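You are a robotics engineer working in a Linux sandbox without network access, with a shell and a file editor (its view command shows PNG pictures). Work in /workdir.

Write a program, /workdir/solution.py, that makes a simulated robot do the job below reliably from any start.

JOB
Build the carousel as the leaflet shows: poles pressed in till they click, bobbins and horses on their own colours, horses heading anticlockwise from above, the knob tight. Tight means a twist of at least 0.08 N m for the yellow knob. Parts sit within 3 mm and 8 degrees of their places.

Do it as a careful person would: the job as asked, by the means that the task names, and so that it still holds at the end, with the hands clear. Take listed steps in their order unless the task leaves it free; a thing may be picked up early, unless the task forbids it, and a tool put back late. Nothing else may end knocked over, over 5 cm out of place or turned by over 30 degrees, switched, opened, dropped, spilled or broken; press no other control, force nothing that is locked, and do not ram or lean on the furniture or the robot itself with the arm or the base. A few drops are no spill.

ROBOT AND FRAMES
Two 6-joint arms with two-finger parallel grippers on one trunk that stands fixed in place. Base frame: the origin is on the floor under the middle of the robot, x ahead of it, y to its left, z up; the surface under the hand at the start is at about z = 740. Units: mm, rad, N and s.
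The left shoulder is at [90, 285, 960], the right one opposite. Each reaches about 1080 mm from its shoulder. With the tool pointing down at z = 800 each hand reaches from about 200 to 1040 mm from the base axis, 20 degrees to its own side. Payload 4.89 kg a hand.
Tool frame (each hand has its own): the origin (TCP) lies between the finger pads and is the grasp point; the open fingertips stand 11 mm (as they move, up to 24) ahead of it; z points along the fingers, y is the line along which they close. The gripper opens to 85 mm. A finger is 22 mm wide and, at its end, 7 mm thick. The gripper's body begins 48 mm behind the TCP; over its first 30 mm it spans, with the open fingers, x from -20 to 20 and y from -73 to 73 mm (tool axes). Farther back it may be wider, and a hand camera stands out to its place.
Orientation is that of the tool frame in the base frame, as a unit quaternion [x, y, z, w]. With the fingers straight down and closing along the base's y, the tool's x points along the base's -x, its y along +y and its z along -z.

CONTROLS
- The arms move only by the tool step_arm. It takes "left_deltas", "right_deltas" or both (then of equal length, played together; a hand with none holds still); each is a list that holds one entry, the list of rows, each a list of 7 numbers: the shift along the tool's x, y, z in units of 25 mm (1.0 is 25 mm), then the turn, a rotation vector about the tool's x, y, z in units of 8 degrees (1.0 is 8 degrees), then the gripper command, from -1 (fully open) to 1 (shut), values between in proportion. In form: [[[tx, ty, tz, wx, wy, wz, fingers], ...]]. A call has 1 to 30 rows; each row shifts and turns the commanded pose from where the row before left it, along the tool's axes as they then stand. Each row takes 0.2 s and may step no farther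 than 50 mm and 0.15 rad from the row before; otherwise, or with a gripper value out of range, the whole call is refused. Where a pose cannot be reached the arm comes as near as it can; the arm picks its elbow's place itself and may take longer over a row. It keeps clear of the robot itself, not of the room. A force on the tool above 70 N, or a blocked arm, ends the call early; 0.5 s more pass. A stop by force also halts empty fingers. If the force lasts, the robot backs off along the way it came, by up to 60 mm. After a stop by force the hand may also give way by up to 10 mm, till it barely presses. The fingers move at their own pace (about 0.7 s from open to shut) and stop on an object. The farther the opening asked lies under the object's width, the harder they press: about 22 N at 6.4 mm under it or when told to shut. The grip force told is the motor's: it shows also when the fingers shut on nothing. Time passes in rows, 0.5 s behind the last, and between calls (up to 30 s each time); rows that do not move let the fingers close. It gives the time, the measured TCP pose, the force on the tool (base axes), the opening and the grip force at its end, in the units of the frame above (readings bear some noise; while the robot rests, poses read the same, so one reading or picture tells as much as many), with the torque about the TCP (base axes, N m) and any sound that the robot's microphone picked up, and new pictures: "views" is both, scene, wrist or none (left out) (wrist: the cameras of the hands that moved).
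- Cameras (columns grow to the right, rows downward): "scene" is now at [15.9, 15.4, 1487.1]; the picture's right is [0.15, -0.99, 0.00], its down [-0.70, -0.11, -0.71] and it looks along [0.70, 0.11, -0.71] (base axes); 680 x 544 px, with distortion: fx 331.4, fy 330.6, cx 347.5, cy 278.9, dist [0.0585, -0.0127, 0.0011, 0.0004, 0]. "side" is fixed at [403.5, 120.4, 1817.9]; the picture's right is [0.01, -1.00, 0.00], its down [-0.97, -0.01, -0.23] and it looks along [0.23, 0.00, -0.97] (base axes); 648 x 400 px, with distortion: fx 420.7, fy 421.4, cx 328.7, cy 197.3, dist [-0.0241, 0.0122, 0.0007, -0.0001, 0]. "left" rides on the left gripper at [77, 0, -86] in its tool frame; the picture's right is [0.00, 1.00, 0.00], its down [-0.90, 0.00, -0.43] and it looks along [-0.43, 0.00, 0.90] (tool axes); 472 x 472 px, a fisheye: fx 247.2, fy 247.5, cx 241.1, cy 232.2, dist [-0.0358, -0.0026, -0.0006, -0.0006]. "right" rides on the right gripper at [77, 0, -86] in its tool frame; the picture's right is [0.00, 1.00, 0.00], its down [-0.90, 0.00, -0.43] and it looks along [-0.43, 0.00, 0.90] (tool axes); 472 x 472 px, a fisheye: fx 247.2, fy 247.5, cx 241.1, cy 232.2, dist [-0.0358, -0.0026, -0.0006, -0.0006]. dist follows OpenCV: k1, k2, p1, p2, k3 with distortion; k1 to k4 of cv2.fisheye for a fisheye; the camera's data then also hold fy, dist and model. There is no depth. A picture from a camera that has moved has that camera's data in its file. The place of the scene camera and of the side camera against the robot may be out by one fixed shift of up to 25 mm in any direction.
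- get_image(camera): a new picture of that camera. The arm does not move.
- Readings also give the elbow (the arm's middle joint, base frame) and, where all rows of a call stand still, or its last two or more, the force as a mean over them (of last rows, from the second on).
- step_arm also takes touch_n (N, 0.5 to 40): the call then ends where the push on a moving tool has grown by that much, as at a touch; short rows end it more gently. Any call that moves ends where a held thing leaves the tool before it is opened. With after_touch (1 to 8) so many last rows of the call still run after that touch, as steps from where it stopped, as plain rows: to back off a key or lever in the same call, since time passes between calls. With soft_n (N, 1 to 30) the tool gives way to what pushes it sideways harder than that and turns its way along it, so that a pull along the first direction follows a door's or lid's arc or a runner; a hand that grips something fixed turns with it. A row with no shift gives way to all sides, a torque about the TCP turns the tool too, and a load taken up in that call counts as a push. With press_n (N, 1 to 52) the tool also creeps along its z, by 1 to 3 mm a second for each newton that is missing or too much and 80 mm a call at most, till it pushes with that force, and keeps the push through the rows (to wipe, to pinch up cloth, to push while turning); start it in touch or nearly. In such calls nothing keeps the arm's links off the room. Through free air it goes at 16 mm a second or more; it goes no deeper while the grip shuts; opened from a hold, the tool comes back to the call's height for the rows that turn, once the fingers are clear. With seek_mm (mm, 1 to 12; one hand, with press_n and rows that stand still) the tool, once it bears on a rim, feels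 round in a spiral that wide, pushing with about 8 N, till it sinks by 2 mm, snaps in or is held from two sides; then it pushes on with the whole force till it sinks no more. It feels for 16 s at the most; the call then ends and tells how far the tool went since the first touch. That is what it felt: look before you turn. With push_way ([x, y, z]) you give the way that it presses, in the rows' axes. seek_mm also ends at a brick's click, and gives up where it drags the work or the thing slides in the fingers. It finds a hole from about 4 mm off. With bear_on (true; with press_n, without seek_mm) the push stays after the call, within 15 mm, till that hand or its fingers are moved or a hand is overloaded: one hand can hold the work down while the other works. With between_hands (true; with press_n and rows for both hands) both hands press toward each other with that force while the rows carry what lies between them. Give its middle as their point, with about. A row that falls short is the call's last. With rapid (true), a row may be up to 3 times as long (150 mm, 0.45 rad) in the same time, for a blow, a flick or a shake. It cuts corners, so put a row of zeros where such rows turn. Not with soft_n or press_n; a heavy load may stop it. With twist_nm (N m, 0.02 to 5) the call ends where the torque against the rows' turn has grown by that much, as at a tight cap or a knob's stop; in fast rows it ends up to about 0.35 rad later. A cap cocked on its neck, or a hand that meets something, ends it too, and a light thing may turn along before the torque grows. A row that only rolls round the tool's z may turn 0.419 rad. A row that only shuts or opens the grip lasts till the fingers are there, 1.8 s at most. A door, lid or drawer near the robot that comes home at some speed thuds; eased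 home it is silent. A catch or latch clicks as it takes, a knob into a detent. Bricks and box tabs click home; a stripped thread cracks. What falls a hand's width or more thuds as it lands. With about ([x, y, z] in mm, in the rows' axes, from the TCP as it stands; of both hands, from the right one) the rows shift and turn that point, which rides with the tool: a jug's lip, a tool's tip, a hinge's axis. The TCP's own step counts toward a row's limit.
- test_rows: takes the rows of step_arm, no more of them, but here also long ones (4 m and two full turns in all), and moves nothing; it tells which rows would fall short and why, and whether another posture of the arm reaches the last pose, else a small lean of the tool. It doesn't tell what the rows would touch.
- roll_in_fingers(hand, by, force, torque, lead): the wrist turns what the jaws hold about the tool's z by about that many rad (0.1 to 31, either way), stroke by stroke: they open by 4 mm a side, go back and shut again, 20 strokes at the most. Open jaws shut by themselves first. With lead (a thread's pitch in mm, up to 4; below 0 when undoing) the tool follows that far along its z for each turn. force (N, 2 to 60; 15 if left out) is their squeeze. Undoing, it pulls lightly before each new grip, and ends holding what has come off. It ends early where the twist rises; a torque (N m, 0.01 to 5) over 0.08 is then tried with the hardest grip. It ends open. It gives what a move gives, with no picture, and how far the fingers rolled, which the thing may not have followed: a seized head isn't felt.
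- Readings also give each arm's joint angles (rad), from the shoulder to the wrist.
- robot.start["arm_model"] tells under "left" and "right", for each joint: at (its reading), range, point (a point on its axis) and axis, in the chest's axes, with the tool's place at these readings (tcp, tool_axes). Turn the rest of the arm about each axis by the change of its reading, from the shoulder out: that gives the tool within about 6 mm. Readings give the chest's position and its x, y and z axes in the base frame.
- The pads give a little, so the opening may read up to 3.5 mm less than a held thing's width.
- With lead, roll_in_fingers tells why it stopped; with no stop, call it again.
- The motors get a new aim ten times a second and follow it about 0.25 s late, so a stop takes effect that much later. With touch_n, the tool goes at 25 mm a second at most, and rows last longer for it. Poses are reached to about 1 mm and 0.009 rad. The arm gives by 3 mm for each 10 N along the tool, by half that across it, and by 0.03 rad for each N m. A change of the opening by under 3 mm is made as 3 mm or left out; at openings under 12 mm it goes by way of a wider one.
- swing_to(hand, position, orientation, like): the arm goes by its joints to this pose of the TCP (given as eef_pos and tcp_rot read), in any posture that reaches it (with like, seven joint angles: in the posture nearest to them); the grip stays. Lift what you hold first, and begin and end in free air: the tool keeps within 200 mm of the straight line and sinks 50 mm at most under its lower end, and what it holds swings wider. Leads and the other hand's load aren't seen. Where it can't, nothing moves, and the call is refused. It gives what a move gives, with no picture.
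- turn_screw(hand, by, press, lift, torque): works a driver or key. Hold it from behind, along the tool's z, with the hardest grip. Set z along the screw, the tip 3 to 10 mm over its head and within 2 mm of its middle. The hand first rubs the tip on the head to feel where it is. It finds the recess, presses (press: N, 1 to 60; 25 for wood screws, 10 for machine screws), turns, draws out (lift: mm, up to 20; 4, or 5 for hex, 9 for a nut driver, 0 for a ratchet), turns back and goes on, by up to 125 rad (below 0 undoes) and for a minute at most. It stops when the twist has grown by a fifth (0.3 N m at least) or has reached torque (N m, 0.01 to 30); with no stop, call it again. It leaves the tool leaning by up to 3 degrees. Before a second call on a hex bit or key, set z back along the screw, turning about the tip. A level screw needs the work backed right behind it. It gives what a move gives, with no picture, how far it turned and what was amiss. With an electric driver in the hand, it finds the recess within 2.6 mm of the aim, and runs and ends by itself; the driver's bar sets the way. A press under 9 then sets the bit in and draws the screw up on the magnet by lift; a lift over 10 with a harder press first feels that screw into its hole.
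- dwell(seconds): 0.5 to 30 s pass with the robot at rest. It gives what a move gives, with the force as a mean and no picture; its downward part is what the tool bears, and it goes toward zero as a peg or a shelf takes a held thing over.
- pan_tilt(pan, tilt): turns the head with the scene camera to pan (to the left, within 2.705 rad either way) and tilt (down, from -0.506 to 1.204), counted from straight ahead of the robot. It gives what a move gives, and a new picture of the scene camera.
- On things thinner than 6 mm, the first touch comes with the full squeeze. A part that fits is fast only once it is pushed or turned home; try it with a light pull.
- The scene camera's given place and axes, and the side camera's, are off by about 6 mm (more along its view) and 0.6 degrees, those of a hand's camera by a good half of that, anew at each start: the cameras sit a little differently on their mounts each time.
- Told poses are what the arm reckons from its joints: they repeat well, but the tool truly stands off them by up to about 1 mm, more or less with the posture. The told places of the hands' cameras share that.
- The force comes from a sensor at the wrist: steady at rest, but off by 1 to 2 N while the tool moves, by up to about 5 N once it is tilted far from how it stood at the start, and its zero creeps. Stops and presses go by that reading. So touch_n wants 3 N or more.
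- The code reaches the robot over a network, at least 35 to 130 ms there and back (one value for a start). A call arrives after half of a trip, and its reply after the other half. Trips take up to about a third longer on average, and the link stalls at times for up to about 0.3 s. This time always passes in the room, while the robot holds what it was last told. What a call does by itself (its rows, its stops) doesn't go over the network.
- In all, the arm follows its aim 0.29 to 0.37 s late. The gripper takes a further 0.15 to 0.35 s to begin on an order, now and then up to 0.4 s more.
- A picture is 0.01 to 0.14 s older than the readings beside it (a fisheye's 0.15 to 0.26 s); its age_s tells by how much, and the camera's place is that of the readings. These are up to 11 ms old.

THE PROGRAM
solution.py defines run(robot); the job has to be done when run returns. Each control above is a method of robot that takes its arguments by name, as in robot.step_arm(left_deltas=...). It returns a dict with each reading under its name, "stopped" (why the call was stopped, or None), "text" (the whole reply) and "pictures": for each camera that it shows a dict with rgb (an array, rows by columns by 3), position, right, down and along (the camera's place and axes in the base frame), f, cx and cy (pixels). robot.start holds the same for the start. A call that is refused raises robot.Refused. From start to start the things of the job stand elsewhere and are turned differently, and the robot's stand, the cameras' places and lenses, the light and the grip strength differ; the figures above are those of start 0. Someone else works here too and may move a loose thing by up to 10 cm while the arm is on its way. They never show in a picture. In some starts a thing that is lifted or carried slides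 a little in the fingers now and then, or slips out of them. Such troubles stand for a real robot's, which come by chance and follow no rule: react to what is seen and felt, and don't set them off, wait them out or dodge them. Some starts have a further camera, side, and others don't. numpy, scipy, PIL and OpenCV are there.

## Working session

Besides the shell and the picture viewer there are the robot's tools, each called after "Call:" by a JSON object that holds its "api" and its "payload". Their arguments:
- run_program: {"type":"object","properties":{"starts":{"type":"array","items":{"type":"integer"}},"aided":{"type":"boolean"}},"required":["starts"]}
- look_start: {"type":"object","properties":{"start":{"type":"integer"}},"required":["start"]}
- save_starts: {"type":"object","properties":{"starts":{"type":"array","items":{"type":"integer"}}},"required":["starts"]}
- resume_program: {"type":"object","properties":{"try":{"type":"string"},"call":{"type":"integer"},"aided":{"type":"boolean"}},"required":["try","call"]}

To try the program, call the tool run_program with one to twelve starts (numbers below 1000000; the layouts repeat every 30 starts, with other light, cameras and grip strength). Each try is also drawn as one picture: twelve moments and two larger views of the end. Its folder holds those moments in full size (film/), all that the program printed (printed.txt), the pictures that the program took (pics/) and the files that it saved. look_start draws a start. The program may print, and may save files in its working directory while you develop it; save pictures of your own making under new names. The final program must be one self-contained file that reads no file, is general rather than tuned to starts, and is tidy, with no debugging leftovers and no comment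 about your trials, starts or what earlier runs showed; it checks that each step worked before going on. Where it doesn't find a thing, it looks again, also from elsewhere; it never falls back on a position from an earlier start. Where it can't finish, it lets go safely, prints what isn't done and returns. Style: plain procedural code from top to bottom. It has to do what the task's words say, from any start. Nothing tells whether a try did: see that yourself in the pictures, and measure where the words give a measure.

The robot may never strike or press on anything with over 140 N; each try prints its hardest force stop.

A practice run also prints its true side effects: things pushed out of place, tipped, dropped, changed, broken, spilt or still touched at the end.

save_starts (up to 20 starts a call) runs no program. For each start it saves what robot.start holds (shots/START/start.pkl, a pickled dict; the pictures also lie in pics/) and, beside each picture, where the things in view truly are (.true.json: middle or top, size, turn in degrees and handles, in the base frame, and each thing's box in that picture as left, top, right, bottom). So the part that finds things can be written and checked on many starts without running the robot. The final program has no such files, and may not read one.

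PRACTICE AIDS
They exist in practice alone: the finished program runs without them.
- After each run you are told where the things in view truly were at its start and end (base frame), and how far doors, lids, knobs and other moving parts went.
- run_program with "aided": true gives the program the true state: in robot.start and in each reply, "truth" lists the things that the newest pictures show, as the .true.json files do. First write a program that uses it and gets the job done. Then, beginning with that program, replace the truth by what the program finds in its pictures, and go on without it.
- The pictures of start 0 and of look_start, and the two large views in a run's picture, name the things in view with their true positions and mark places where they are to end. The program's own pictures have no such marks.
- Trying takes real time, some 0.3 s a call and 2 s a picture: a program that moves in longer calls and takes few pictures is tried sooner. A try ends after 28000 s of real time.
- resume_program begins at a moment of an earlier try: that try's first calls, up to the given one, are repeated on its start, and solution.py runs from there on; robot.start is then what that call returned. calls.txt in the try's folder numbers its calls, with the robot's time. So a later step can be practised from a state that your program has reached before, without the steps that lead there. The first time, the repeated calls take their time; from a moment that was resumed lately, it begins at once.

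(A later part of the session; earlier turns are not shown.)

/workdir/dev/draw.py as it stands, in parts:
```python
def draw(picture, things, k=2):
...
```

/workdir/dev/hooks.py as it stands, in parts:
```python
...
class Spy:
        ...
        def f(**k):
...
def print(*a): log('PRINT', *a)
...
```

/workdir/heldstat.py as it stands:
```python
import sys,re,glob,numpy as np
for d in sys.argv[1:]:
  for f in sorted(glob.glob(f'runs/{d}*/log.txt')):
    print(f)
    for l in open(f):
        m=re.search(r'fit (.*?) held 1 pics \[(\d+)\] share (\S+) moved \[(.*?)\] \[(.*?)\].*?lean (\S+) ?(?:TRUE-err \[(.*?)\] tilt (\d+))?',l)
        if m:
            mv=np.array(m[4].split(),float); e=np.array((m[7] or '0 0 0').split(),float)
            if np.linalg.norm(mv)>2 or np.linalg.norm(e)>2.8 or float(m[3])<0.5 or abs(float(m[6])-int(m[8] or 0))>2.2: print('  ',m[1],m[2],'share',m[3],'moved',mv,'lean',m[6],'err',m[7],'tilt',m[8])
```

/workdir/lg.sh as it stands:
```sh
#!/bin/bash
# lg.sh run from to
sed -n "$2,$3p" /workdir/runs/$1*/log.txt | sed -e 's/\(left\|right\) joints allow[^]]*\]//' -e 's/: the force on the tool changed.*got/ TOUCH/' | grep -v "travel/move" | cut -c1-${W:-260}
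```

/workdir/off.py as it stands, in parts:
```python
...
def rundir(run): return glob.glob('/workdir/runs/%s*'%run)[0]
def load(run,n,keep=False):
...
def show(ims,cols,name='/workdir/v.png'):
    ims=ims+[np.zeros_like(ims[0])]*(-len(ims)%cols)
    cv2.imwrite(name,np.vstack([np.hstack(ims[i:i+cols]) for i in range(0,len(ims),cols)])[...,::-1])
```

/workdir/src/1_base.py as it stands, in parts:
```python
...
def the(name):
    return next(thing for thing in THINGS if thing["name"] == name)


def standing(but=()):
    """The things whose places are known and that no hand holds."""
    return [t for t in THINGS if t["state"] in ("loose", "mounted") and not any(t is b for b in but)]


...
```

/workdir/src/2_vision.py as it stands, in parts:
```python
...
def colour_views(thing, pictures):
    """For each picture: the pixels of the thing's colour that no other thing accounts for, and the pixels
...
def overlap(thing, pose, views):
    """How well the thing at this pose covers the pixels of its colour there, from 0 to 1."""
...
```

Call:
{"api": "run_program", "payload": {"starts": [9,11,19,5], "aided": true}}

```text
start 9: the program ran to its end; ended at 1615 s after 781 calls; force stops 0; side effects: none; picture: runs/015_start9/film.png
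truly, at the start (base frame, mm): carousel foot middle [703.0, 5.0, 853.0], turned -86.0 degrees; carousel turntable middle [692.0, 234.0, 758.0], turned -81.0 degrees; centre column middle [593.0, 433.0, 792.0], turned -37.0 degrees; red bobbin middle [469.0, -196.0, 750.0], turned 10.0 degrees; red horse middle [522.0, 266.0, 770.0], turned 8.0 degrees; yellow bobbin middle [557.0, -190.0, 761.0], turned -22.0 degrees; yellow horse middle [567.0, -96.0, 769.0], turned -65.0 degrees; green bobbin middle [567.0, -459.0, 753.0], turned 99.0 degrees; green horse middle [494.0, 428.0, 769.0], turned 129.0 degrees; purple bobbin middle [489.0, -78.0, 758.0], turned 102.0 degrees; purple horse middle [491.0, 89.0, 769.0], turned 60.0 degrees; orange bobbin middle [713.0, -514.0, 755.0], turned 51.0 degrees; orange horse middle [452.0, 263.0, 769.0], turned 85.0 degrees; striped canopy middle [789.0, -251.0, 766.0], turned 81.0 degrees; white pole middle [614.0, -420.0, 805.0], turned -90.0 degrees; white pole middle [652.0, -420.0, 805.0], turned -90.0 degrees
truly, at the end (base frame, mm): carousel foot middle [704.0, 5.0, 853.0], turned -86.0 degrees; carousel turntable middle [703.0, 5.0, 777.0], turned -89.0 degrees; centre column middle [703.0, 5.0, 848.0], turned -74.0 degrees; red bobbin middle [633.0, 4.0, 795.0], turned 54.0 degrees; red horse middle [633.0, 1.0, 821.0], turned -90.0 degrees; yellow bobbin middle [682.0, -62.0, 806.0], turned -16.0 degrees; yellow horse middle [685.0, -63.0, 843.0], turned -17.0 degrees; green bobbin middle [760.0, -35.0, 798.0], turned 124.0 degrees; green horse middle [762.0, -34.0, 827.0], turned 57.0 degrees; purple bobbin middle [759.0, 47.0, 803.0], turned 127.0 degrees; purple horse middle [758.0, 50.0, 837.0], turned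 126.0 degrees; orange bobbin middle [681.0, 71.0, 801.0], turned 134.0 degrees; orange horse middle [678.0, 71.0, 832.0], turned -160.0 degrees; striped canopy middle [704.0, 5.0, 926.0], turned 101.0 degrees; white pole middle [633.0, 4.0, 832.0], turned -60.0 degrees; white pole middle [683.0, -62.0, 832.0], turned -47.0 degrees
CRASH ion.py", line 1464, in install
    raise Setback(f"neither hand can put the {thing['name']} on")
<run_path>.Setback: neither hand can put the knob on

start 11: the program ran to its end; ended at 556 s after 273 calls; force stops 0; side effects: none; picture: runs/015_start11/film.png
truly, at the start (base frame, mm): carousel foot middle [620.0, -38.0, 853.0], turned -82.0 degrees; carousel turntable middle [606.0, 236.0, 758.0], turned -68.0 degrees; centre column middle [375.0, 388.0, 792.0], turned 136.0 degrees; red bobbin middle [367.0, -325.0, 750.0], turned -119.0 degrees; red horse middle [392.0, -69.0, 769.0], turned 105.0 degrees; yellow bobbin middle [429.0, -254.0, 761.0], turned -176.0 degrees; yellow horse middle [487.0, 3.0, 769.0], turned 92.0 degrees; green bobbin middle [429.0, -427.0, 753.0], turned -146.0 degrees; green horse middle [551.0, 484.0, 769.0], turned 11.0 degrees; purple bobbin middle [400.0, -161.0, 758.0], turned -80.0 degrees; purple horse middle [402.0, 54.0, 769.0], turned 70.0 degrees; orange bobbin middle [449.0, -213.0, 755.0], turned -167.0 degrees; orange horse middle [554.0, 409.0, 769.0], turned -22.0 degrees; striped canopy middle [620.0, -262.0, 766.0], turned -92.0 degrees; white pole middle [541.0, -456.0, 805.0], turned -92.0 degrees; white pole middle [579.0, -457.0, 805.0], turned -92.0 degrees
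truly, at the end (base frame, mm): carousel foot middle [622.0, -38.0, 853.0], turned -82.0 degrees; carousel turntable middle [622.0, -38.0, 777.0], turned -79.0 degrees; centre column middle [622.0, -38.0, 848.0], turned 101.0 degrees; red bobbin middle [367.0, -325.0, 750.0], turned -119.0 degrees; red horse middle [392.0, -69.0, 769.0], turned 105.0 degrees; yellow bobbin middle [429.0, -254.0, 761.0], turned -176.0 degrees; yellow horse middle [487.0, 3.0, 769.0], turned 92.0 degrees; green bobbin middle [429.0, -427.0, 753.0], turned -146.0 degrees; green horse middle [551.0, 484.0, 769.0], turned 11.0 degrees; purple bobbin middle [400.0, -161.0, 758.0], turned -80.0 degrees; purple horse middle [402.0, 54.0, 769.0], turned 70.0 degrees; orange bobbin middle [449.0, -213.0, 755.0], turned -167.0 degrees; orange horse middle [554.0, 409.0, 769.0], turned -22.0 degrees; striped canopy middle [620.0, -262.0, 766.0], turned -92.0 degrees; white pole middle [614.0, -107.0, 832.0], turned -57.0 degrees; white pole middle [686.0, -67.0, 832.0], turned -65.0 degrees
CRASH ", line 1303, in shift_aside
    raise Setback(f"neither hand can take the {thing['name']}")
<run_path>.Setback: neither hand can take the red bobbin

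start 19: the program ran to its end; ended at 899 s after 489 calls; force stops 0; side effects: none; picture: runs/015_start19/film.png
truly, at the start (base frame, mm): carousel foot middle [696.0, -40.0, 853.0], turned -91.0 degrees; carousel turntable middle [685.0, 231.0, 758.0], turned -1.0 degrees; centre column middle [509.0, 302.0, 792.0], turned -6.0 degrees; red bobbin middle [525.0, -123.0, 750.0], turned 175.0 degrees; red horse middle [491.0, -61.0, 769.0], turned -153.0 degrees; yellow bobbin middle [677.0, -489.0, 761.0], turned 111.0 degrees; yellow horse middle [517.0, 96.0, 769.0], turned -2.0 degrees; green bobbin middle [617.0, -518.0, 753.0], turned 53.0 degrees; green horse middle [503.0, 183.0, 769.0], turned 169.0 degrees; purple bobbin middle [527.0, -407.0, 758.0], turned 52.0 degrees; purple horse middle [504.0, 19.0, 769.0], turned 3.0 degrees; orange bobbin middle [563.0, -45.0, 755.0], turned -18.0 degrees; orange horse middle [665.0, 456.0, 769.0], turned -13.0 degrees; striped canopy middle [663.0, -264.0, 766.0], turned -86.0 degrees; white pole middle [614.0, -420.0, 805.0], turned -90.0 degrees; white pole middle [652.0, -420.0, 805.0], turned -90.0 degrees
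truly, at the end (base frame, mm): carousel foot middle [696.0, -41.0, 853.0], turned -91.0 degrees; carousel turntable middle [695.0, -41.0, 777.0], turned -26.0 degrees; centre column middle [695.0, -41.0, 848.0], turned -18.0 degrees; red bobbin middle [664.0, -104.0, 795.0], turned -154.0 degrees; red horse middle [491.0, -61.0, 769.0], turned -153.0 degrees; yellow bobbin middle [745.0, -90.0, 806.0], turned 158.0 degrees; yellow horse middle [517.0, 96.0, 769.0], turned -2.0 degrees; green bobbin middle [756.0, -8.0, 798.0], turned 68.0 degrees; green horse middle [503.0, 183.0, 769.0], turned 169.0 degrees; purple bobbin middle [683.0, 28.0, 803.0], turned 126.0 degrees; purple horse middle [504.0, 19.0, 769.0], turned 3.0 degrees; orange bobbin middle [626.0, -31.0, 801.0], turned -48.0 degrees; orange horse middle [665.0, 456.0, 769.0], turned -13.0 degrees; striped canopy middle [663.0, -264.0, 766.0], turned -86.0 degrees; white pole middle [665.0, -104.0, 832.0], turned -56.0 degrees; white pole middle [746.0, -89.0, 832.0], turned -83.0 degrees
CRASH y", line 1303, in shift_aside
    raise Setback(f"neither hand can take the {thing['name']}")
<run_path>.Setback: neither hand can take the red horse

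start 5: the program ran to its end; ended at 161 s after 63 calls; force stops 0; side effects: none; picture: runs/015_start5/film.png
truly, at the start (base frame, mm): carousel foot middle [776.0, -150.0, 853.0], turned 178.0 degrees; carousel turntable middle [675.0, 84.0, 758.0], turned -69.0 degrees; centre column middle [437.0, 62.0, 792.0], turned -176.0 degrees; red bobbin middle [560.0, -236.0, 750.0], turned 0.0 degrees; red horse middle [460.0, -46.0, 769.0], turned 86.0 degrees; yellow bobbin middle [499.0, -381.0, 761.0], turned 163.0 degrees; yellow horse middle [434.0, 367.0, 769.0], turned 49.0 degrees; green bobbin middle [438.0, -440.0, 753.0], turned 111.0 degrees; green horse middle [696.0, 344.0, 769.0], turned -173.0 degrees; purple bobbin middle [474.0, -499.0, 758.0], turned 28.0 degrees; purple horse middle [573.0, -173.0, 769.0], turned -149.0 degrees; orange bobbin middle [427.0, -362.0, 755.0], turned 135.0 degrees; orange horse middle [485.0, 191.0, 769.0], turned -179.0 degrees; striped canopy middle [691.0, -357.0, 766.0], turned -93.0 degrees; white pole middle [588.0, -520.0, 805.0], turned -102.0 degrees; white pole middle [625.0, -528.0, 805.0], turned -102.0 degrees
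truly, at the end (base frame, mm): carousel foot middle [776.0, -150.0, 853.0], turned 178.0 degrees; carousel turntable middle [702.0, 61.0, 758.0], turned -73.0 degrees; centre column middle [437.0, 62.0, 792.0], turned -176.0 degrees; red bobbin middle [560.0, -236.0, 750.0], turned 0.0 degrees; red horse middle [460.0, -46.0, 769.0], turned 86.0 degrees; yellow bobbin middle [499.0, -381.0, 761.0], turned 163.0 degrees; yellow horse middle [434.0, 367.0, 769.0], turned 49.0 degrees; green bobbin middle [438.0, -440.0, 753.0], turned 111.0 degrees; green horse middle [696.0, 344.0, 769.0], turned -173.0 degrees; purple horse middle [573.0, -173.0, 769.0], turned -149.0 degrees; orange bobbin middle [427.0, -362.0, 755.0], turned 135.0 degrees; orange horse middle [485.0, 191.0, 769.0], turned -179.0 degrees; striped canopy middle [691.0, -357.0, 766.0], turned -93.0 degrees; white pole middle [625.0, -528.0, 805.0], turned -102.0 degrees; white pole middle [662.0, -536.0, 805.0], turned -102.0 degrees; white pole middle [699.0, -544.0, 805.0], turned -102.0 degrees
CRASH  + [-70, 25] * (not loaded):
                   ~~~~~~~^~~~~~~~~~~~~~~~~~~~~~~~~~~
TypeError: can't multiply sequence by non-int of type 'numpy.bool'
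```

```bash
cd /workdir && for s in 9 11 19 5; do echo "== $s"; grep -n "PRINT\|END" runs/015_start$s/log.txt | cut -c1-200; done; W=230 ./lg.sh 015_start5 1 400 | tail -70
```

```text
== 9
365:PRINT Trying again: not where it was: orange bobbin.
694:PRINT Trying again: neither hand can put the knob on.
733:PRINT Trying again: neither hand can put the knob on.
770:PRINT Trying again: neither hand can put the knob on.
807:PRINT Trying again: neither hand can put the knob on.
846:PRINT Trying again: neither hand can put the knob on.
883:PRINT Trying again: neither hand can put the knob on.
921:PRINT Trying again: neither hand can put the knob on.
981:END real 1577 cpu 196
== 11
285:PRINT Trying again: neither hand can take the red bobbin.
289:PRINT Trying again: neither hand can take the red bobbin.
293:PRINT Trying again: neither hand can take the red bobbin.
297:PRINT Trying again: neither hand can take the red bobbin.
301:PRINT Trying again: neither hand can take the red bobbin.
305:PRINT Trying again: neither hand can take the red bobbin.
309:PRINT Trying again: neither hand can take the red bobbin.
335:END real 439 cpu 59
== 19
480:PRINT Trying again: not where it was: red horse.
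505:PRINT Trying again: neither hand can take the red horse.
509:PRINT Trying again: neither hand can take the red horse.
513:PRINT Trying again: neither hand can take the red horse.
517:PRINT Trying again: neither hand can take the red horse.
521:PRINT Trying again: neither hand can take the red horse.
525:PRINT Trying again: neither hand can take the red horse.
529:PRINT Trying again: neither hand can take the red horse.
555:END real 729 cpu 81
== 5
57:PRINT Trying again: the turntable slipped out of the fingers.
76:END real 150 cpu 36
#3 t10 survey/overview r 0 {'pan': 0.0, 'tilt': 0.8} [ 380.2 -679.4 1079.5] F [ 0.1  0.2 -0.1] Mz -0.010 w 85.3 g 0.1 
   search foot 0.83 [ 776. -150.  740.] lean 0 TRUE-err [ 0.   0.  -0.2] tilt 0 dt 1.4
   search canopy 0.66 [ 690. -360.  740.] lean 0 TRUE-err [-1. -3.  0.] tilt 0 dt 1.9
   search turntable 0.87 [674.  84. 740.] lean 0 TRUE-err [-1.  0.  0.] tilt 0 dt 1.5
   search leaflet 0.73 [928.9  78.3 740. ] lean 0  dt 2.8
   search rack 0.80 [ 660. -542.  740.] lean 0  dt 2.8
   search column 0.78 [434.  60. 740.] lean 0 TRUE-err [-3. -2.  0.] tilt 0 dt 1.1
   search red horse 0.67 [456.8 -46.5 740. ] lean 0 TRUE-err [-3.  2.  0.] tilt 0 yaw 0.4 dt 3.0
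   search green horse 0.76 [697.5 344.3 740. ] lean 0 TRUE-err [-1. -0.  0.] tilt 0 yaw 0.2 dt 1.5
   search orange horse 0.71 [483.5 190.  740. ] lean 0 TRUE-err [-4. -1.  0.] tilt 0 yaw -0.2 dt 1.9
   search purple horse 0.68 [ 570.1 -172.7  740. ] lean 0 TRUE-err [-5. -1.  0.] tilt 0 yaw 1.0 dt 2.1
   search yellow horse 0.79 [429.3 366.2 740. ] lean 0 TRUE-err [-3.  1.  0.] tilt 0 yaw -2.6 dt 2.8
   search knob 0.72 [427. 144. 740.] lean 0  dt 1.1
   search red bobbin 0.66 [710. 144. 752.] lean 0 TRUE-err [150. 380.  12.] tilt 0 dt 0.8
   search green bobbin 0.52 [ 434. -444.  740.] lean 0 TRUE-err [-4.  -4.  -0.2] tilt 0 dt 0.6
   search orange bobbin 0.55 [ 422. -365.  740.] lean 0 TRUE-err [-5.  -3.   0.5] tilt 0 dt 0.6
   search purple bobbin 0.54 [ 471. -505.  740.] lean 0 TRUE-err [-3.  -6.   0.2] tilt 0 dt 1.0
   search yellow bobbin 0.57 [ 494. -384.  740.] lean 0 TRUE-err [-5. -3.  0.] tilt 0 dt 0.9
   calib left [-0.7  3.2  3.4] [2.2 2.2 3.7] dt 7.0
   calib right [2.3 3.5 5. ] [-0.3  1.4 -0.5] dt 5.6
   calib right [1.6 2.9 5. ] [-0.8  2.2 -0.5] dt 7.3
   search canopy 0.59 [ 700. -360.  740.] lean 0 TRUE-err [ 9. -3.  0.] tilt 0 dt 0.1
   search purple horse 0.63 [ 585.6 -181.5  740. ] lean 0 TRUE-err [13. -6.  0.] tilt 0 yaw -130.2 dt 0.2
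   calib left [-1.8  2.   3.2] [1.1 3.  2.9] dt 6.7
===== turntable call 47 real 127
   grip turntable (True,) ('right', 'tilt 41', 'gap', 20, 'merit 21.1', 'roll -24') dt 0.9
#49 t135 pick/set_fingers r 2  [ 383.2 -681.1 1080.5] F [-0.5 -0.2  0.5] Mz -0.010 w 58.3 g 0.1 
   fit turntable loose 1 pics [53] share 0.94 moved [-0.8  0.8  0.3] [ 0.  -0.   0.3] at [676.2  85.  740.3] lean 0.0 TRUE-err [1.2 1.  0.3] tilt 0
   fit turntable loose 1 pics [53, 56] share 0.82 moved [-0.5 -0.2  0.1] [ 0.  -0.  -0.3] at [675.7  84.8 740.4] lean 0.0 TRUE-err [0.7 0.8 0.4] tilt 0
#57 t151 pick/settle r 3  [671.1  78.9 804.8] F [-0.9 -0.1  0.5] Mz -0.020 w 58.1 g 0.1 
#58 t153 pick/lower r 7 {'touch_n': 5} [671.8  79.  780.3] F [-0.7  0.7  0.5] Mz -0.050 w 58.1 g 0.1 
#59 t154 pick/set_fingers r 2  [671.8  79.  780.4] F [-0.3  0.6  1.1] Mz -0.150 w 38.1 g 30.6 
#61 t157 rise/move r 5  [671.9  79.2 805.4] F [-0.8  0.3 -2.7] Mz -0.040 w 38.1 g 30.9 
PRINT Trying again: the turntable slipped out of the fingers.
CRASH Traceback (most recent call last):
  File "solution.py", line 1583, in run
    _run(spy)
    ~~~~^^^^^
  File "solution.py", line 1495, in run
    build()
    ~~~~~^^
  File "solution.py", line 1501, in build
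    persist(install, thing)
    ~~~~~~~^^^^^^^^^^^^^^^^
  File "solution.py", line 1480, in persist
    find_again(thing)
    ~~~~~~~~~~^^^^^^^
  File "solution.py", line 1046, in find_again
    for forward in [None] * (thing["pose"][0, 3] > 0) + [-70, 25] * (not loaded):
                   ~~~~~~~^~~~~~~~~~~~~~~~~~~~~~~~~~~
TypeError: can't multiply sequence by non-int of type 'numpy.bool'

END real 150 cpu 36
```

```bash
cd /workdir && grep -n "search red bobbin" runs/015_start11/log.txt | head -3; W=230 ./lg.sh 015_start19 470 506; W=230 ./lg.sh 015_start9 358 385;  grep -h "search" runs/015_start{9,11,19}/log.txt | grep "dt 0.[0-4]" | cut -c1-150
```

```text
25:   search red bobbin 0.57 [ 556. -202.  740.] lean 0 TRUE-err [189. 123.   0.] tilt 0 dt 0.6
#463 t853 pick/lower r 7 {'touch_n': 5} [ 677.7 -488.4  792.4] F [0.2 0.4 0.4] Mz 0.020 w 42.4 g 0.1 
#464 t855 pick/set_fingers r 2  [ 677.8 -488.4  792.3] F [0.5 0.6 0.7] Mz 0.010 w 22.0 g 29.1 
#466 t857 rise/move r 5  [ 677.3 -488.1  817.3] F [ 0.5  0.3 -0.4] Mz -0.010 w 22.0 g 28.7 
   fit yellow bobbin held 1 pics [469] share 0.87 moved [ 0.7  0.5 -0.1] [ 0.3 -1.1 -0. ] at [ 822.9 -106.3  913.7] lean 1.2 TRUE-err [ 0.5  0.6 -0.3] tilt 1
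   fit yellow bobbin held 1 pics [469] share 0.92 moved [0.5 0.5 0.5] [ 0.2 -1.7 -0. ] at [ 822.9 -106.3  914.2] lean 1.8 TRUE-err [0.3 0.6 0.2] tilt 1
   fit turntable mounted 12 pics [469] share 0.80 moved [-0.2  0.  -0.5] [-0.  0. -0.] at [695.3 -40.4 759. ] lean 0.0 TRUE-err [0.3 0.6 0. ] tilt 0
   fitF turntable mounted 12 pics [469] share 0.92 moved [-0.3  0.1  0. ] [-0. -0. -0.] at [695.  -40.3 759. ] lean 0.0 TRUE-err [0.  0.7 0. ] tilt 0
   search red horse 0.80 [689.    1.7 771. ] lean 0 TRUE-err [197.  65.  31.] tilt 0 yaw -94.2 dt 0.2
PRINT Trying again: not where it was: red horse.
===== yellow bobbin call 472 real 697
   fit yellow bobbin held 1 pics [475] share 0.87 moved [-0.1  0.3  0. ] [ 0.4 -0.2 -0. ] at [ 819.  -105.8  913. ] lean 0.2 TRUE-err [ 0.   0.1 -0. ] tilt 1
   fit yellow bobbin held 1 pics [475] share 0.89 moved [-0.4  0.4  0.7] [ 0.3 -0.6 -0. ] at [ 818.8 -105.8  913.7] lean 0.4 TRUE-err [-0.4  0.2  0.7] tilt 1
   fit turntable mounted 12 pics [475] share 0.79 moved [ 0.2  0.1 -0.4] [-0.  0. -0.] at [695.3 -40.2 759.1] lean 0.0 TRUE-err [0.3 0.8 0.1] tilt 0
   fitF turntable mounted 12 pics [475] share 0.92 moved [-0.1 -0.1  0. ] [ 0. -0. -0.] at [695.1 -40.2 759.1] lean 0.0 TRUE-err [0.1 0.8 0.1] tilt 0
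   fit yellow bobbin held 1 pics [478] share 0.92 moved [-0.2 -0.2 -0.3] [ 0.1 -0.1 -0.1] at [745.7 -88.9 902.8] lean 0.2 TRUE-err [-0.3  0.2 -1.2] tilt 1
   fit yellow bobbin held 1 pics [478] share 0.92 moved [-0.1 -0.3 -0.4] [ 0.1 -0.1 -0.1] at [745.8 -88.9 902.7] lean 0.2 TRUE-err [-0.2  0.2 -1.3] tilt 1
   fit turntable mounted 12 pics [475, 478] share 0.80 moved [ 0.1 -0.1 -0.5] [-0.  0.  0.] at [695.2 -40.3 759. ] lean 0.0 TRUE-err [ 0.2  0.7 -0. ] tilt 0
   fitF turntable mounted 12 pics [475, 478] share 0.94 moved [-0.1  0.  -0. ] [-0. -0. -0.] at [695.1 -40.3 759. ] lean 0.0 TRUE-err [ 0.1  0.7 -0. ] tilt 0
#479 t879 feel_down/settle r 3  [747.  -89.  948.9] F [0.4 0.1 0.4] Mz 0.030 w 22.0 g 29.0 
#480 t880 feel_down/settle r 2  [746.1 -87.9 948.8] F [ 0.8 -0.1  0. ] Mz 0.010 w 22.0 g 28.8 
#481 t881 feel_down/settle r 2  [746.2 -89.  948.8] F [0.6 0.2 0.1] Mz 0.000 w 22.0 g 28.8 
#482 t882 feel_down/settle r 2  [746.  -88.  948.7] F [ 0.6  0.1 -0.1] Mz 0.000 w 22.0 g 28.8 
#484 t889 feel_down/lower r 29 {'touch_n': 4} [745.8 -88.7 925.2] F [ 1.1 -0.3  0.3] Mz 0.020 w 22.0 g 28.5 
#485 t893 feel_down/lower r 16 {'touch_n': 8} [745.8 -88.9 850.4] F [0.7 0.2 0.3] Mz 0.010 w 22.0 g 29.1 
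#486 t895 release/set_fingers r 2  [745.8 -89.  850.4] F [0.7 0.5 0.5] Mz 0.020 w 30.8 g 0.1 
#487 t898 rise/move r 11  [746.5 -88.9 970. ] F [ 0.5 -0.1 -0.4] Mz 0.000 w 30.8 g 0.1 
   fit turntable mounted 13 pics [489] share 0.81 moved [ 0.3 -0.2 -0.7] [-0.   0.  -0.2] at [695.4 -40.4 758.8] lean 0.0 TRUE-err [ 0.4  0.6 -0.2] tilt 0
   fit yellow bobbin mounted 1 pics [489] share 0.74 moved [-0.2 -0.4 -0.2] [-0.3 -0.2  0. ] at [745.9 -89.4 784.7] lean 0.4 TRUE-err [ 0.8  0.7 -0.3] tilt 0
===== red horse call 489 real 728
   grip red horse (True,) None dt 0.1
   grip red horse (False,) None dt 0.1
PRINT Trying again: neither hand can take the red horse.
===== red horse call 489 real 728
===== orange bobbin call 333 real 535
   grip orange bobbin (True,) ('right', 'tilt 0', 'gap', 20, 'merit 21.9', 'roll 6') dt 1.5
#334 t687 pick/set_fingers r 2  [759.2 -34.7 953.9] F [-1.2 -0.6 -0.7] Mz 0.010 w 41.6 g 0.0 
   fit orange bobbin loose 1 pics [337] share 0.98 moved [-0.   0.  -0.1] [0. 0. 0.] at [ 711.9 -513.9  739.9] lean 0.0 TRUE-err [-1.1  0.1  0.4] tilt 0
   search orange bobbin 0.79 [ 662. -488.  740.] lean 0 TRUE-err [-1.   0.   0.5] tilt 0 dt 0.0
PRINT Trying again: not where it was: orange bobbin.
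===== orange bobbin call 340 real 544
   grip orange bobbin (True,) ('right', 'tilt 0', 'gap', 20, 'merit 21.7', 'roll 48') dt 1.2
   fit orange bobbin loose 1 pics [343] share 0.94 moved [ 0.1 -0.1  0.2] [ 0. -0. -0.] at [ 662.1 -488.1  740.2] lean 0.0 TRUE-err [-0.9 -0.1  0.7] tilt 0
   fit orange bobbin loose 1 pics [343, 346] share 0.94 moved [ 0.   0.1 -0.6] [-0.  -0.  -1.8] at [ 662.1 -488.   739.6] lean 0.0 TRUE-err [-0.9  0.   0.1] tilt 0
#347 t708 pick/settle r 3  [ 661.6 -487.2  806.2] F [-0.7  0.4 -0.6] Mz 0.030 w 41.6 g 0.0 
#348 t710 pick/lower r 7 {'touch_n': 5} [ 661.6 -487.   781.1] F [-0.6  0.  -0.2] Mz 0.030 w 41.6 g 0.1 
#349 t711 pick/settle r 2  [ 662.6 -488.   781.1] F [-0.5  0.1 -0.6] Mz 0.040 w 41.6 g 0.1 
#350 t713 pick/set_fingers r 2  [ 662.6 -488.1  781.1] F [-0.9 -0.1 -0.6] Mz 0.040 w 21.3 g 36.7 
#352 t716 rise/move r 5  [ 662.6 -488.2  806.6] F [-0.8 -0.8 -0.6] Mz 0.010 w 21.3 g 36.8 
   search canopy 0.58 [ 790. -252.  740.] lean 0 TRUE-err [ 1. -1.  0.] tilt 0 dt 0.1
   fit orange bobbin held 1 pics [356] share 0.93 moved [ 0.3 -0.1 -0.2] [-0.4 -1.3 -0. ] at [755.8  49.3 912.4] lean 1.2 TRUE-err [-0.5  0.4 -1.1] tilt 0
   fit orange bobbin held 1 pics [356] share 0.93 moved [0.1 0.  0.3] [-0.6 -2.2  0. ] at [755.8  49.4 912.9] lean 2.1 TRUE-err [-0.7  0.5 -0.6] tilt 0
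   fit turntable mounted 10 pics [356] share 0.84 moved [ 0.1  0.3 -0.7] [-0.   0.  -0.5] at [702.9   4.8 758.8] lean 0.0 TRUE-err [-0.1 -0.2 -0.2] tilt 0
   fitF turntable mounted 10 pics [356] share 1.00 moved [-0.5 -0.   0. ] [ 0. -0.  0.] at [702.4   4.8 758.9] lean 0.0 TRUE-err [-0.6 -0.2 -0.1] tilt 0
   fit orange bobbin held 1 pics [359] share 0.93 moved [-0.4  0.1 -0.2] [-0.2 -0.5 -0. ] at [679.8  70.7 902.9] lean 0.2 TRUE-err [-0.3 -0.3 -0.6] tilt 2
   search green bobbin 0.63 [ 569. -460.  740.] lean 0 TRUE-err [ 2.  -1.  -0.2] tilt 0 dt 0.4
   search purple bobbin 0.73 [488. -80. 740.] lean 0 TRUE-err [-1.  -2.   0.2] tilt 0 dt 0.4
   search yellow bobbin 0.70 [ 557. -192.  740.] lean 0 TRUE-err [ 0. -2.  0.] tilt 0 dt 0.4
   search green horse 0.60 [491.4 433.9 740. ] lean 0 TRUE-err [-4.  8.  0.] tilt 0 yaw -5.8 dt 0.1
   search orange horse 0.67 [448.9 262.5 740. ] lean 0 TRUE-err [-3.  2.  0.] tilt 0 yaw 3.1 dt 0.2
   search orange horse 0.66 [451.5 261.5 740. ] lean 0 TRUE-err [ 0. -4.  0.] tilt 0 yaw -164.2 dt 0.1
   search green horse 0.53 [495.2 418.4 740. ] lean 0 TRUE-err [  2. -12.   0.] tilt 0 yaw 159.8 dt 0.1
   search orange horse 0.65 [450.8 261.5 740. ] lean 0 TRUE-err [-1. -4.  0.] tilt 0 yaw -170.6 dt 0.1
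   search green horse 0.59 [488.  436.7 740. ] lean 0 TRUE-err [-7. 11.  0.] tilt 0 yaw -16.2 dt 0.1
   search orange horse 0.62 [452.6 263.6 740. ] lean 0 TRUE-err [-0.  3.  0.] tilt 0 yaw 18.2 dt 0.1
   search green horse 0.66 [491.6 430.1 740. ] lean 0 TRUE-err [-4.  4.  0.] tilt 0 yaw -0.2 dt 0.3
   search green horse 0.65 [493.4 429.9 740. ] lean 0 TRUE-err [-2.  4.  0.] tilt 0 yaw -5.0 dt 0.4
   search green horse 0.64 [492.2 429.8 740. ] lean 0 TRUE-err [-3.  4.  0.] tilt 0 yaw -9.8 dt 0.3
   search purple horse 0.68 [491.1  89.7 740. ] lean 0 TRUE-err [1. 3. 0.] tilt 0 yaw 8.8 dt 0.3
   search red bobbin 0.72 [ 469. -196.  740.] lean 0 TRUE-err [0. 0. 0.] tilt 0 dt 0.0
   search purple horse 0.69 [490.9  93.7 740. ] lean 0 TRUE-err [1. 7. 0.] tilt 0 yaw 4.8 dt 0.2
   search green horse 0.66 [493.3 430.9 740. ] lean 0 TRUE-err [-2.  5.  0.] tilt 0 yaw -8.2 dt 0.3
   search orange horse 0.70 [447.8 264.5 740. ] lean 0 TRUE-err [-4.  4.  0.] tilt 0 yaw 1.4 dt 0.2
   search green horse 0.66 [493.2 427.8 740. ] lean 0 TRUE-err [-2.  2.  0.] tilt 0 yaw -9.8 dt 0.3
   search orange bobbin 0.79 [ 662. -488.  740.] lean 0 TRUE-err [-1.   0.   0.5] tilt 0 dt 0.0
   search canopy 0.58 [ 790. -252.  740.] lean 0 TRUE-err [ 1. -1.  0.] tilt 0 dt 0.1
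   search orange horse 0.61 [451.7 262.5 740. ] lean 0 TRUE-err [ 0. -3.  0.] tilt 0 yaw -168.2 dt 0.1
   search orange horse 0.63 [453.5 261.4 740. ] lean 0 TRUE-err [ 2. -4.  0.] tilt 0 yaw -163.4 dt 0.1
   search canopy 0.46 [ 612. -292.  740.] lean 0 TRUE-err [ -8. -30.   0.] tilt 0 dt 0.1
   search yellow bobbin 0.50 [ 426. -254.  740.] lean 0 TRUE-err [-3.  0.  0.] tilt 0 dt 0.0
   search orange bobbin 0.68 [562. -47. 740.] lean 0 TRUE-err [-1.  -2.   0.5] tilt 0 dt 0.4
   search canopy 0.59 [ 664. -264.  740.] lean 0 TRUE-err [1. 0. 0.] tilt 0 dt 0.2
   search canopy 0.64 [ 666. -268.  740.] lean 0 TRUE-err [ 3. -4.  0.] tilt 0 dt 0.1
   search canopy 0.55 [ 652. -282.  740.] lean 0 TRUE-err [-11. -18.   0.] tilt 0 dt 0.1
   search purple bobbin 0.75 [ 525. -407.  740.] lean 0 TRUE-err [-2.   0.   0.2] tilt 0 dt 0.0
   search purple bobbin 0.70 [ 526. -407.  740.] lean 0 TRUE-err [-1.   0.   0.2] tilt 0 dt 0.0
   search purple bobbin 0.66 [ 524. -406.  740.] lean 0 TRUE-err [-3.   1.   0.2] tilt 0 dt 0.0
   search red horse 0.28 [526.5 -48.6 740. ] lean 0 TRUE-err [33. 12.  0.] tilt 0 yaw -18.2 dt 0.1
   search purple bobbin 0.69 [ 526. -407.  740.] lean 0 TRUE-err [-1.   0.   0.2] tilt 0 dt 0.0
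   search red horse 0.80 [689.    1.7 771. ] lean 0 TRUE-err [197.  65.  31.] tilt 0 yaw -94.2 dt 0.2
```

```bash
cd /workdir && cat dev/draw.py; cat > t1.py <<'E'
from off import *
ims=[]
for run,n,name in (('015_start19',472,'red horse'),('015_start5',41,'purple horse'),('015_start11',20,'canopy')):
    import os
    ns=sorted(int(f[:-4]) for f in os.listdir(rundir(run)+'/snap') if f[0].isdigit())
    print(ns[:20])
    n=min(ns,key=lambda k:abs(k-n))
    p=load(run,n); t=the(name)
    v=colour_views(t,[p])
    print(n,overlap(t,t['pose'],v))
    im=cv2.resize(draw(p,standing(),2),(600,600))
    m=np.zeros((472,472,3),np.uint8); m[v[0][2]]=90; m[v[0][1]]=255
    ims+= [im,cv2.resize(m,(600,600))]
show(ims[:4],2)
E
python3 t1.py
```

```text
def draw(picture, things, k=2):
    im=cv2.resize(picture['rgb'],None,fx=k,fy=k,interpolation=cv2.INTER_CUBIC)
    for t in things:
        e=edge_profiles([t],picture,3)
        if e is None: continue
        off,w=nearest_edges(e[3],1.2)
        for (u,v),ww in zip((project(picture,e[0])+.5)*k-.5,w):
            cv2.circle(im,(int(round(u)),int(round(v))),1 if k>3 else 0,(0,255,255) if ww>.15 else (255,0,255),-1)
    cs,_=cv2.findContours(picture['open'].astype(np.uint8),cv2.RETR_LIST,cv2.CHAIN_APPROX_SIMPLE)
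    cv2.drawContours(im,[(c*k).astype(np.int32) for c in cs],-1,(0,160,0),1)
    return im
[3, 6, 9, 12, 15, 19, 22, 25, 28, 31, 34, 37, 41, 44, 47, 53, 56, 66, 69, 81]
472 0.5699658703071673
[3, 6, 9, 12, 15, 19, 22, 25, 28, 31, 34, 37, 41, 44, 47, 53, 56]
41 0.5259259259259259
[3, 6, 9, 12, 15, 19, 22, 25, 28, 31, 34, 37, 41, 44, 47, 53, 56, 65, 68, 79]
19 0.0
```

View /workdir/v.png

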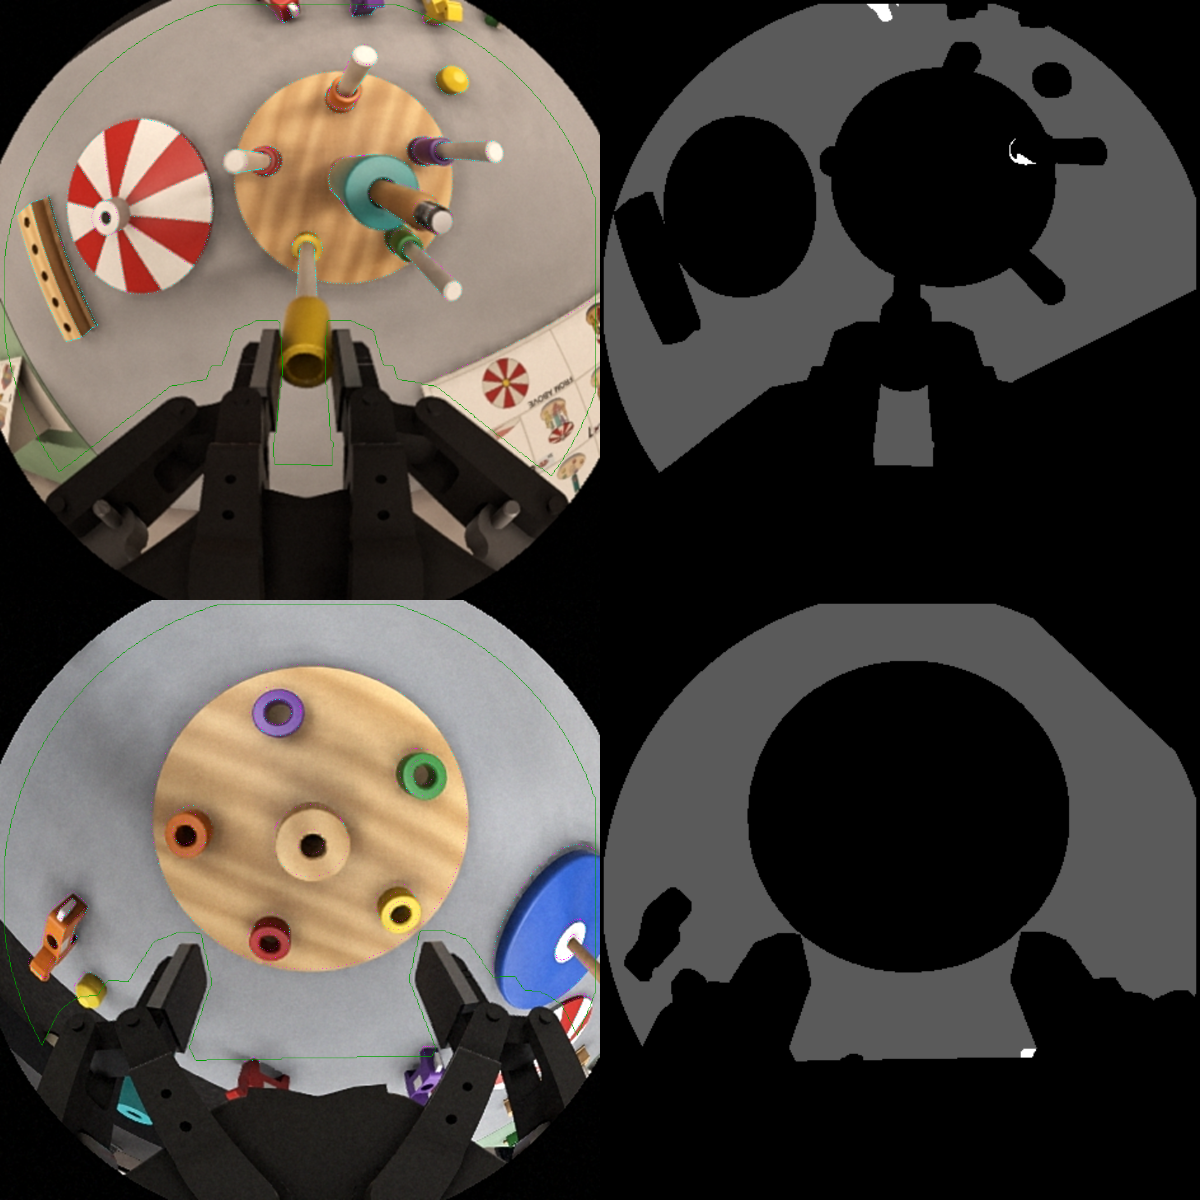

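```bash
cd /workdir && for s in 9 11 19; do grep -c "snap" runs/015_start$s/log.txt; done; grep -h "mounted 1 pics" runs/015_*/log.txt | awk '{for(i=1;i<=NF;i++) if($i=="share") print $2,$3,$(i+1)}' | sort | tr '\n' ';'; echo; python3 heldstat.py 015 2>&1 | tail -12; grep -h "fit turntable mounted\|fit foot\|loose" runs/015_*/log.txt | awk '{for(i=1;i<=NF;i++) if($i=="share") print $(i+1),$2,$3}' | sort | head -12 | tr '\n' ';'
cat > t1.py <<'E'
import json,glob,numpy as np
tot=[]
for s in range(30):
    f=sorted(glob.glob(f'shots/{s}/**/*scene*.true.json',recursive=True))[0]
    T=json.load(open(f)); T=T['things'] if isinstance(T,dict) else T
    ft=[t for t in T if 'foot' in t['name']][0]; c=np.array(ft['centre'][:2])
    r=np.random.default_rng(0); a=r.uniform(0,6.283,4000); d=r.uniform(50,100,4000)
    p=c+np.c_[np.cos(a),np.sin(a)]*d[:,None]
    m=np.minimum(np.linalg.norm(p-[60,420],axis=1),np.linalg.norm(p-[60,-420],axis=1))
    tot.append((m>875).mean()); print(s,c.round(),'%.2f'%tot[-1],end='; ')
print(np.mean(tot))
E
python3 t1.py
```

```text
5
5
5
canopy mounted 0.96;column mounted 0.78;column mounted 0.87;column mounted 0.99;green bobbin 0.71;green bobbin 0.73;green horse 0.84;orange bobbin 0.75;orange bobbin 0.80;orange horse 0.87;pole mounted 0.80;pole mounted 0.80;pole mounted 0.85;pole mounted 0.88;pole mounted 0.91;pole mounted 0.93;pole mounted 0.93;pole mounted 0.94;pole mounted 0.94;pole mounted 0.94;pole mounted 0.96;pole mounted 0.97;pole mounted 0.97;pole mounted 0.97;pole mounted 0.98;purple bobbin 0.78;purple bobbin 0.81;purple horse 0.90;red bobbin 0.57;red bobbin 0.64;red horse 0.85;turntable mounted 0.93;turntable mounted 0.93;turntable mounted 0.96;yellow bobbin 0.74;yellow bobbin 0.82;yellow horse 0.84;
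   orange horse 504 share 0.69 moved [-0.5 -0.6 -1. ] lean 4.1 err  1.  -0.8 -1.2 tilt 1
   purple horse 533 share 0.84 moved [-0.7  0.9 -4.2] lean 3.4 err -0.2 -0.2 -4.6 tilt 0
   yellow horse 567 share 0.52 moved [ 0.4 -0.5  0.2] lean 0.1 err  0.8 -0.4  3.8 tilt 2
   yellow horse 567 share 0.86 moved [ 0.  -0.5 -4.2] lean 3.4 err  0.4 -0.4 -0.6 tilt 2
   knob 627 share 0.98 moved [-0.8 -0.7  1.4] lean 4.1 err None tilt None
   knob 649 share 0.98 moved [-1.1 -0.2  0.5] lean 3.5 err None tilt None
   knob 669 share 1.00 moved [-1.  -0.3  0.9] lean 3.7 err None tilt None
   knob 689 share 1.00 moved [-1.  -0.3  0.8] lean 3.7 err None tilt None
   knob 711 share 0.98 moved [-1.  -0.1  0.7] lean 3.9 err None tilt None
   knob 731 share 1.00 moved [-1.2 -0.5  0.4] lean 3.7 err None tilt None
   knob 752 share 0.98 moved [-1.2 -0.4  0.8] lean 3.3 err None tilt None
   knob 776 share 1.00 moved [-1.4 -0.5  0.7] lean 3.3 err None tilt None
0.00 foot loose;0.00 foot loose;0.00 foot loose;0.00 foot loose;0.00 foot loose;0.00 foot loose;0.65 green bobbin;0.65 yellow horse;0.67 green bobbin;0.68 green bobbin;0.69 green horse;0.69 purple bobbin;0 [744.  40.] 0.01; 1 [680. -85.] 0.00; 2 [688.  21.] 0.00; 3 [686.  64.] 0.00; 4 [738.  52.] 0.00; 5 [ 776. -150.] 0.00; 6 [625.  89.] 0.00; 7 [645. -87.] 0.00; 8 [784. -90.] 0.07; 9 [703.   5.] 0.00; 10 [ 728. -140.] 0.00; 11 [620. -38.] 0.00; 12 [709.  10.] 0.00; 13 [698.  15.] 0.00; 14 [ 803. -102.] 0.14; 15 [736. -32.] 0.00; 16 [ 696. -100.] 0.00; 17 [753. -58.] 0.01; 18 [796. -94.] 0.12; 19 [696. -40.] 0.00; 20 [618.   6.] 0.00; 21 [ 780. -135.] 0.00; 22 [623.  28.] 0.00; 23 [757. -40.] 0.03; 24 [694.  21.] 0.00; 25 [810. -42.] 0.28; 26 [580. -85.] 0.00; 27 [668.  36.] 0.00; 28 [ 639. -108.] 0.00; 29 [700. -81.] 0.00; 0.021525000000000002
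```

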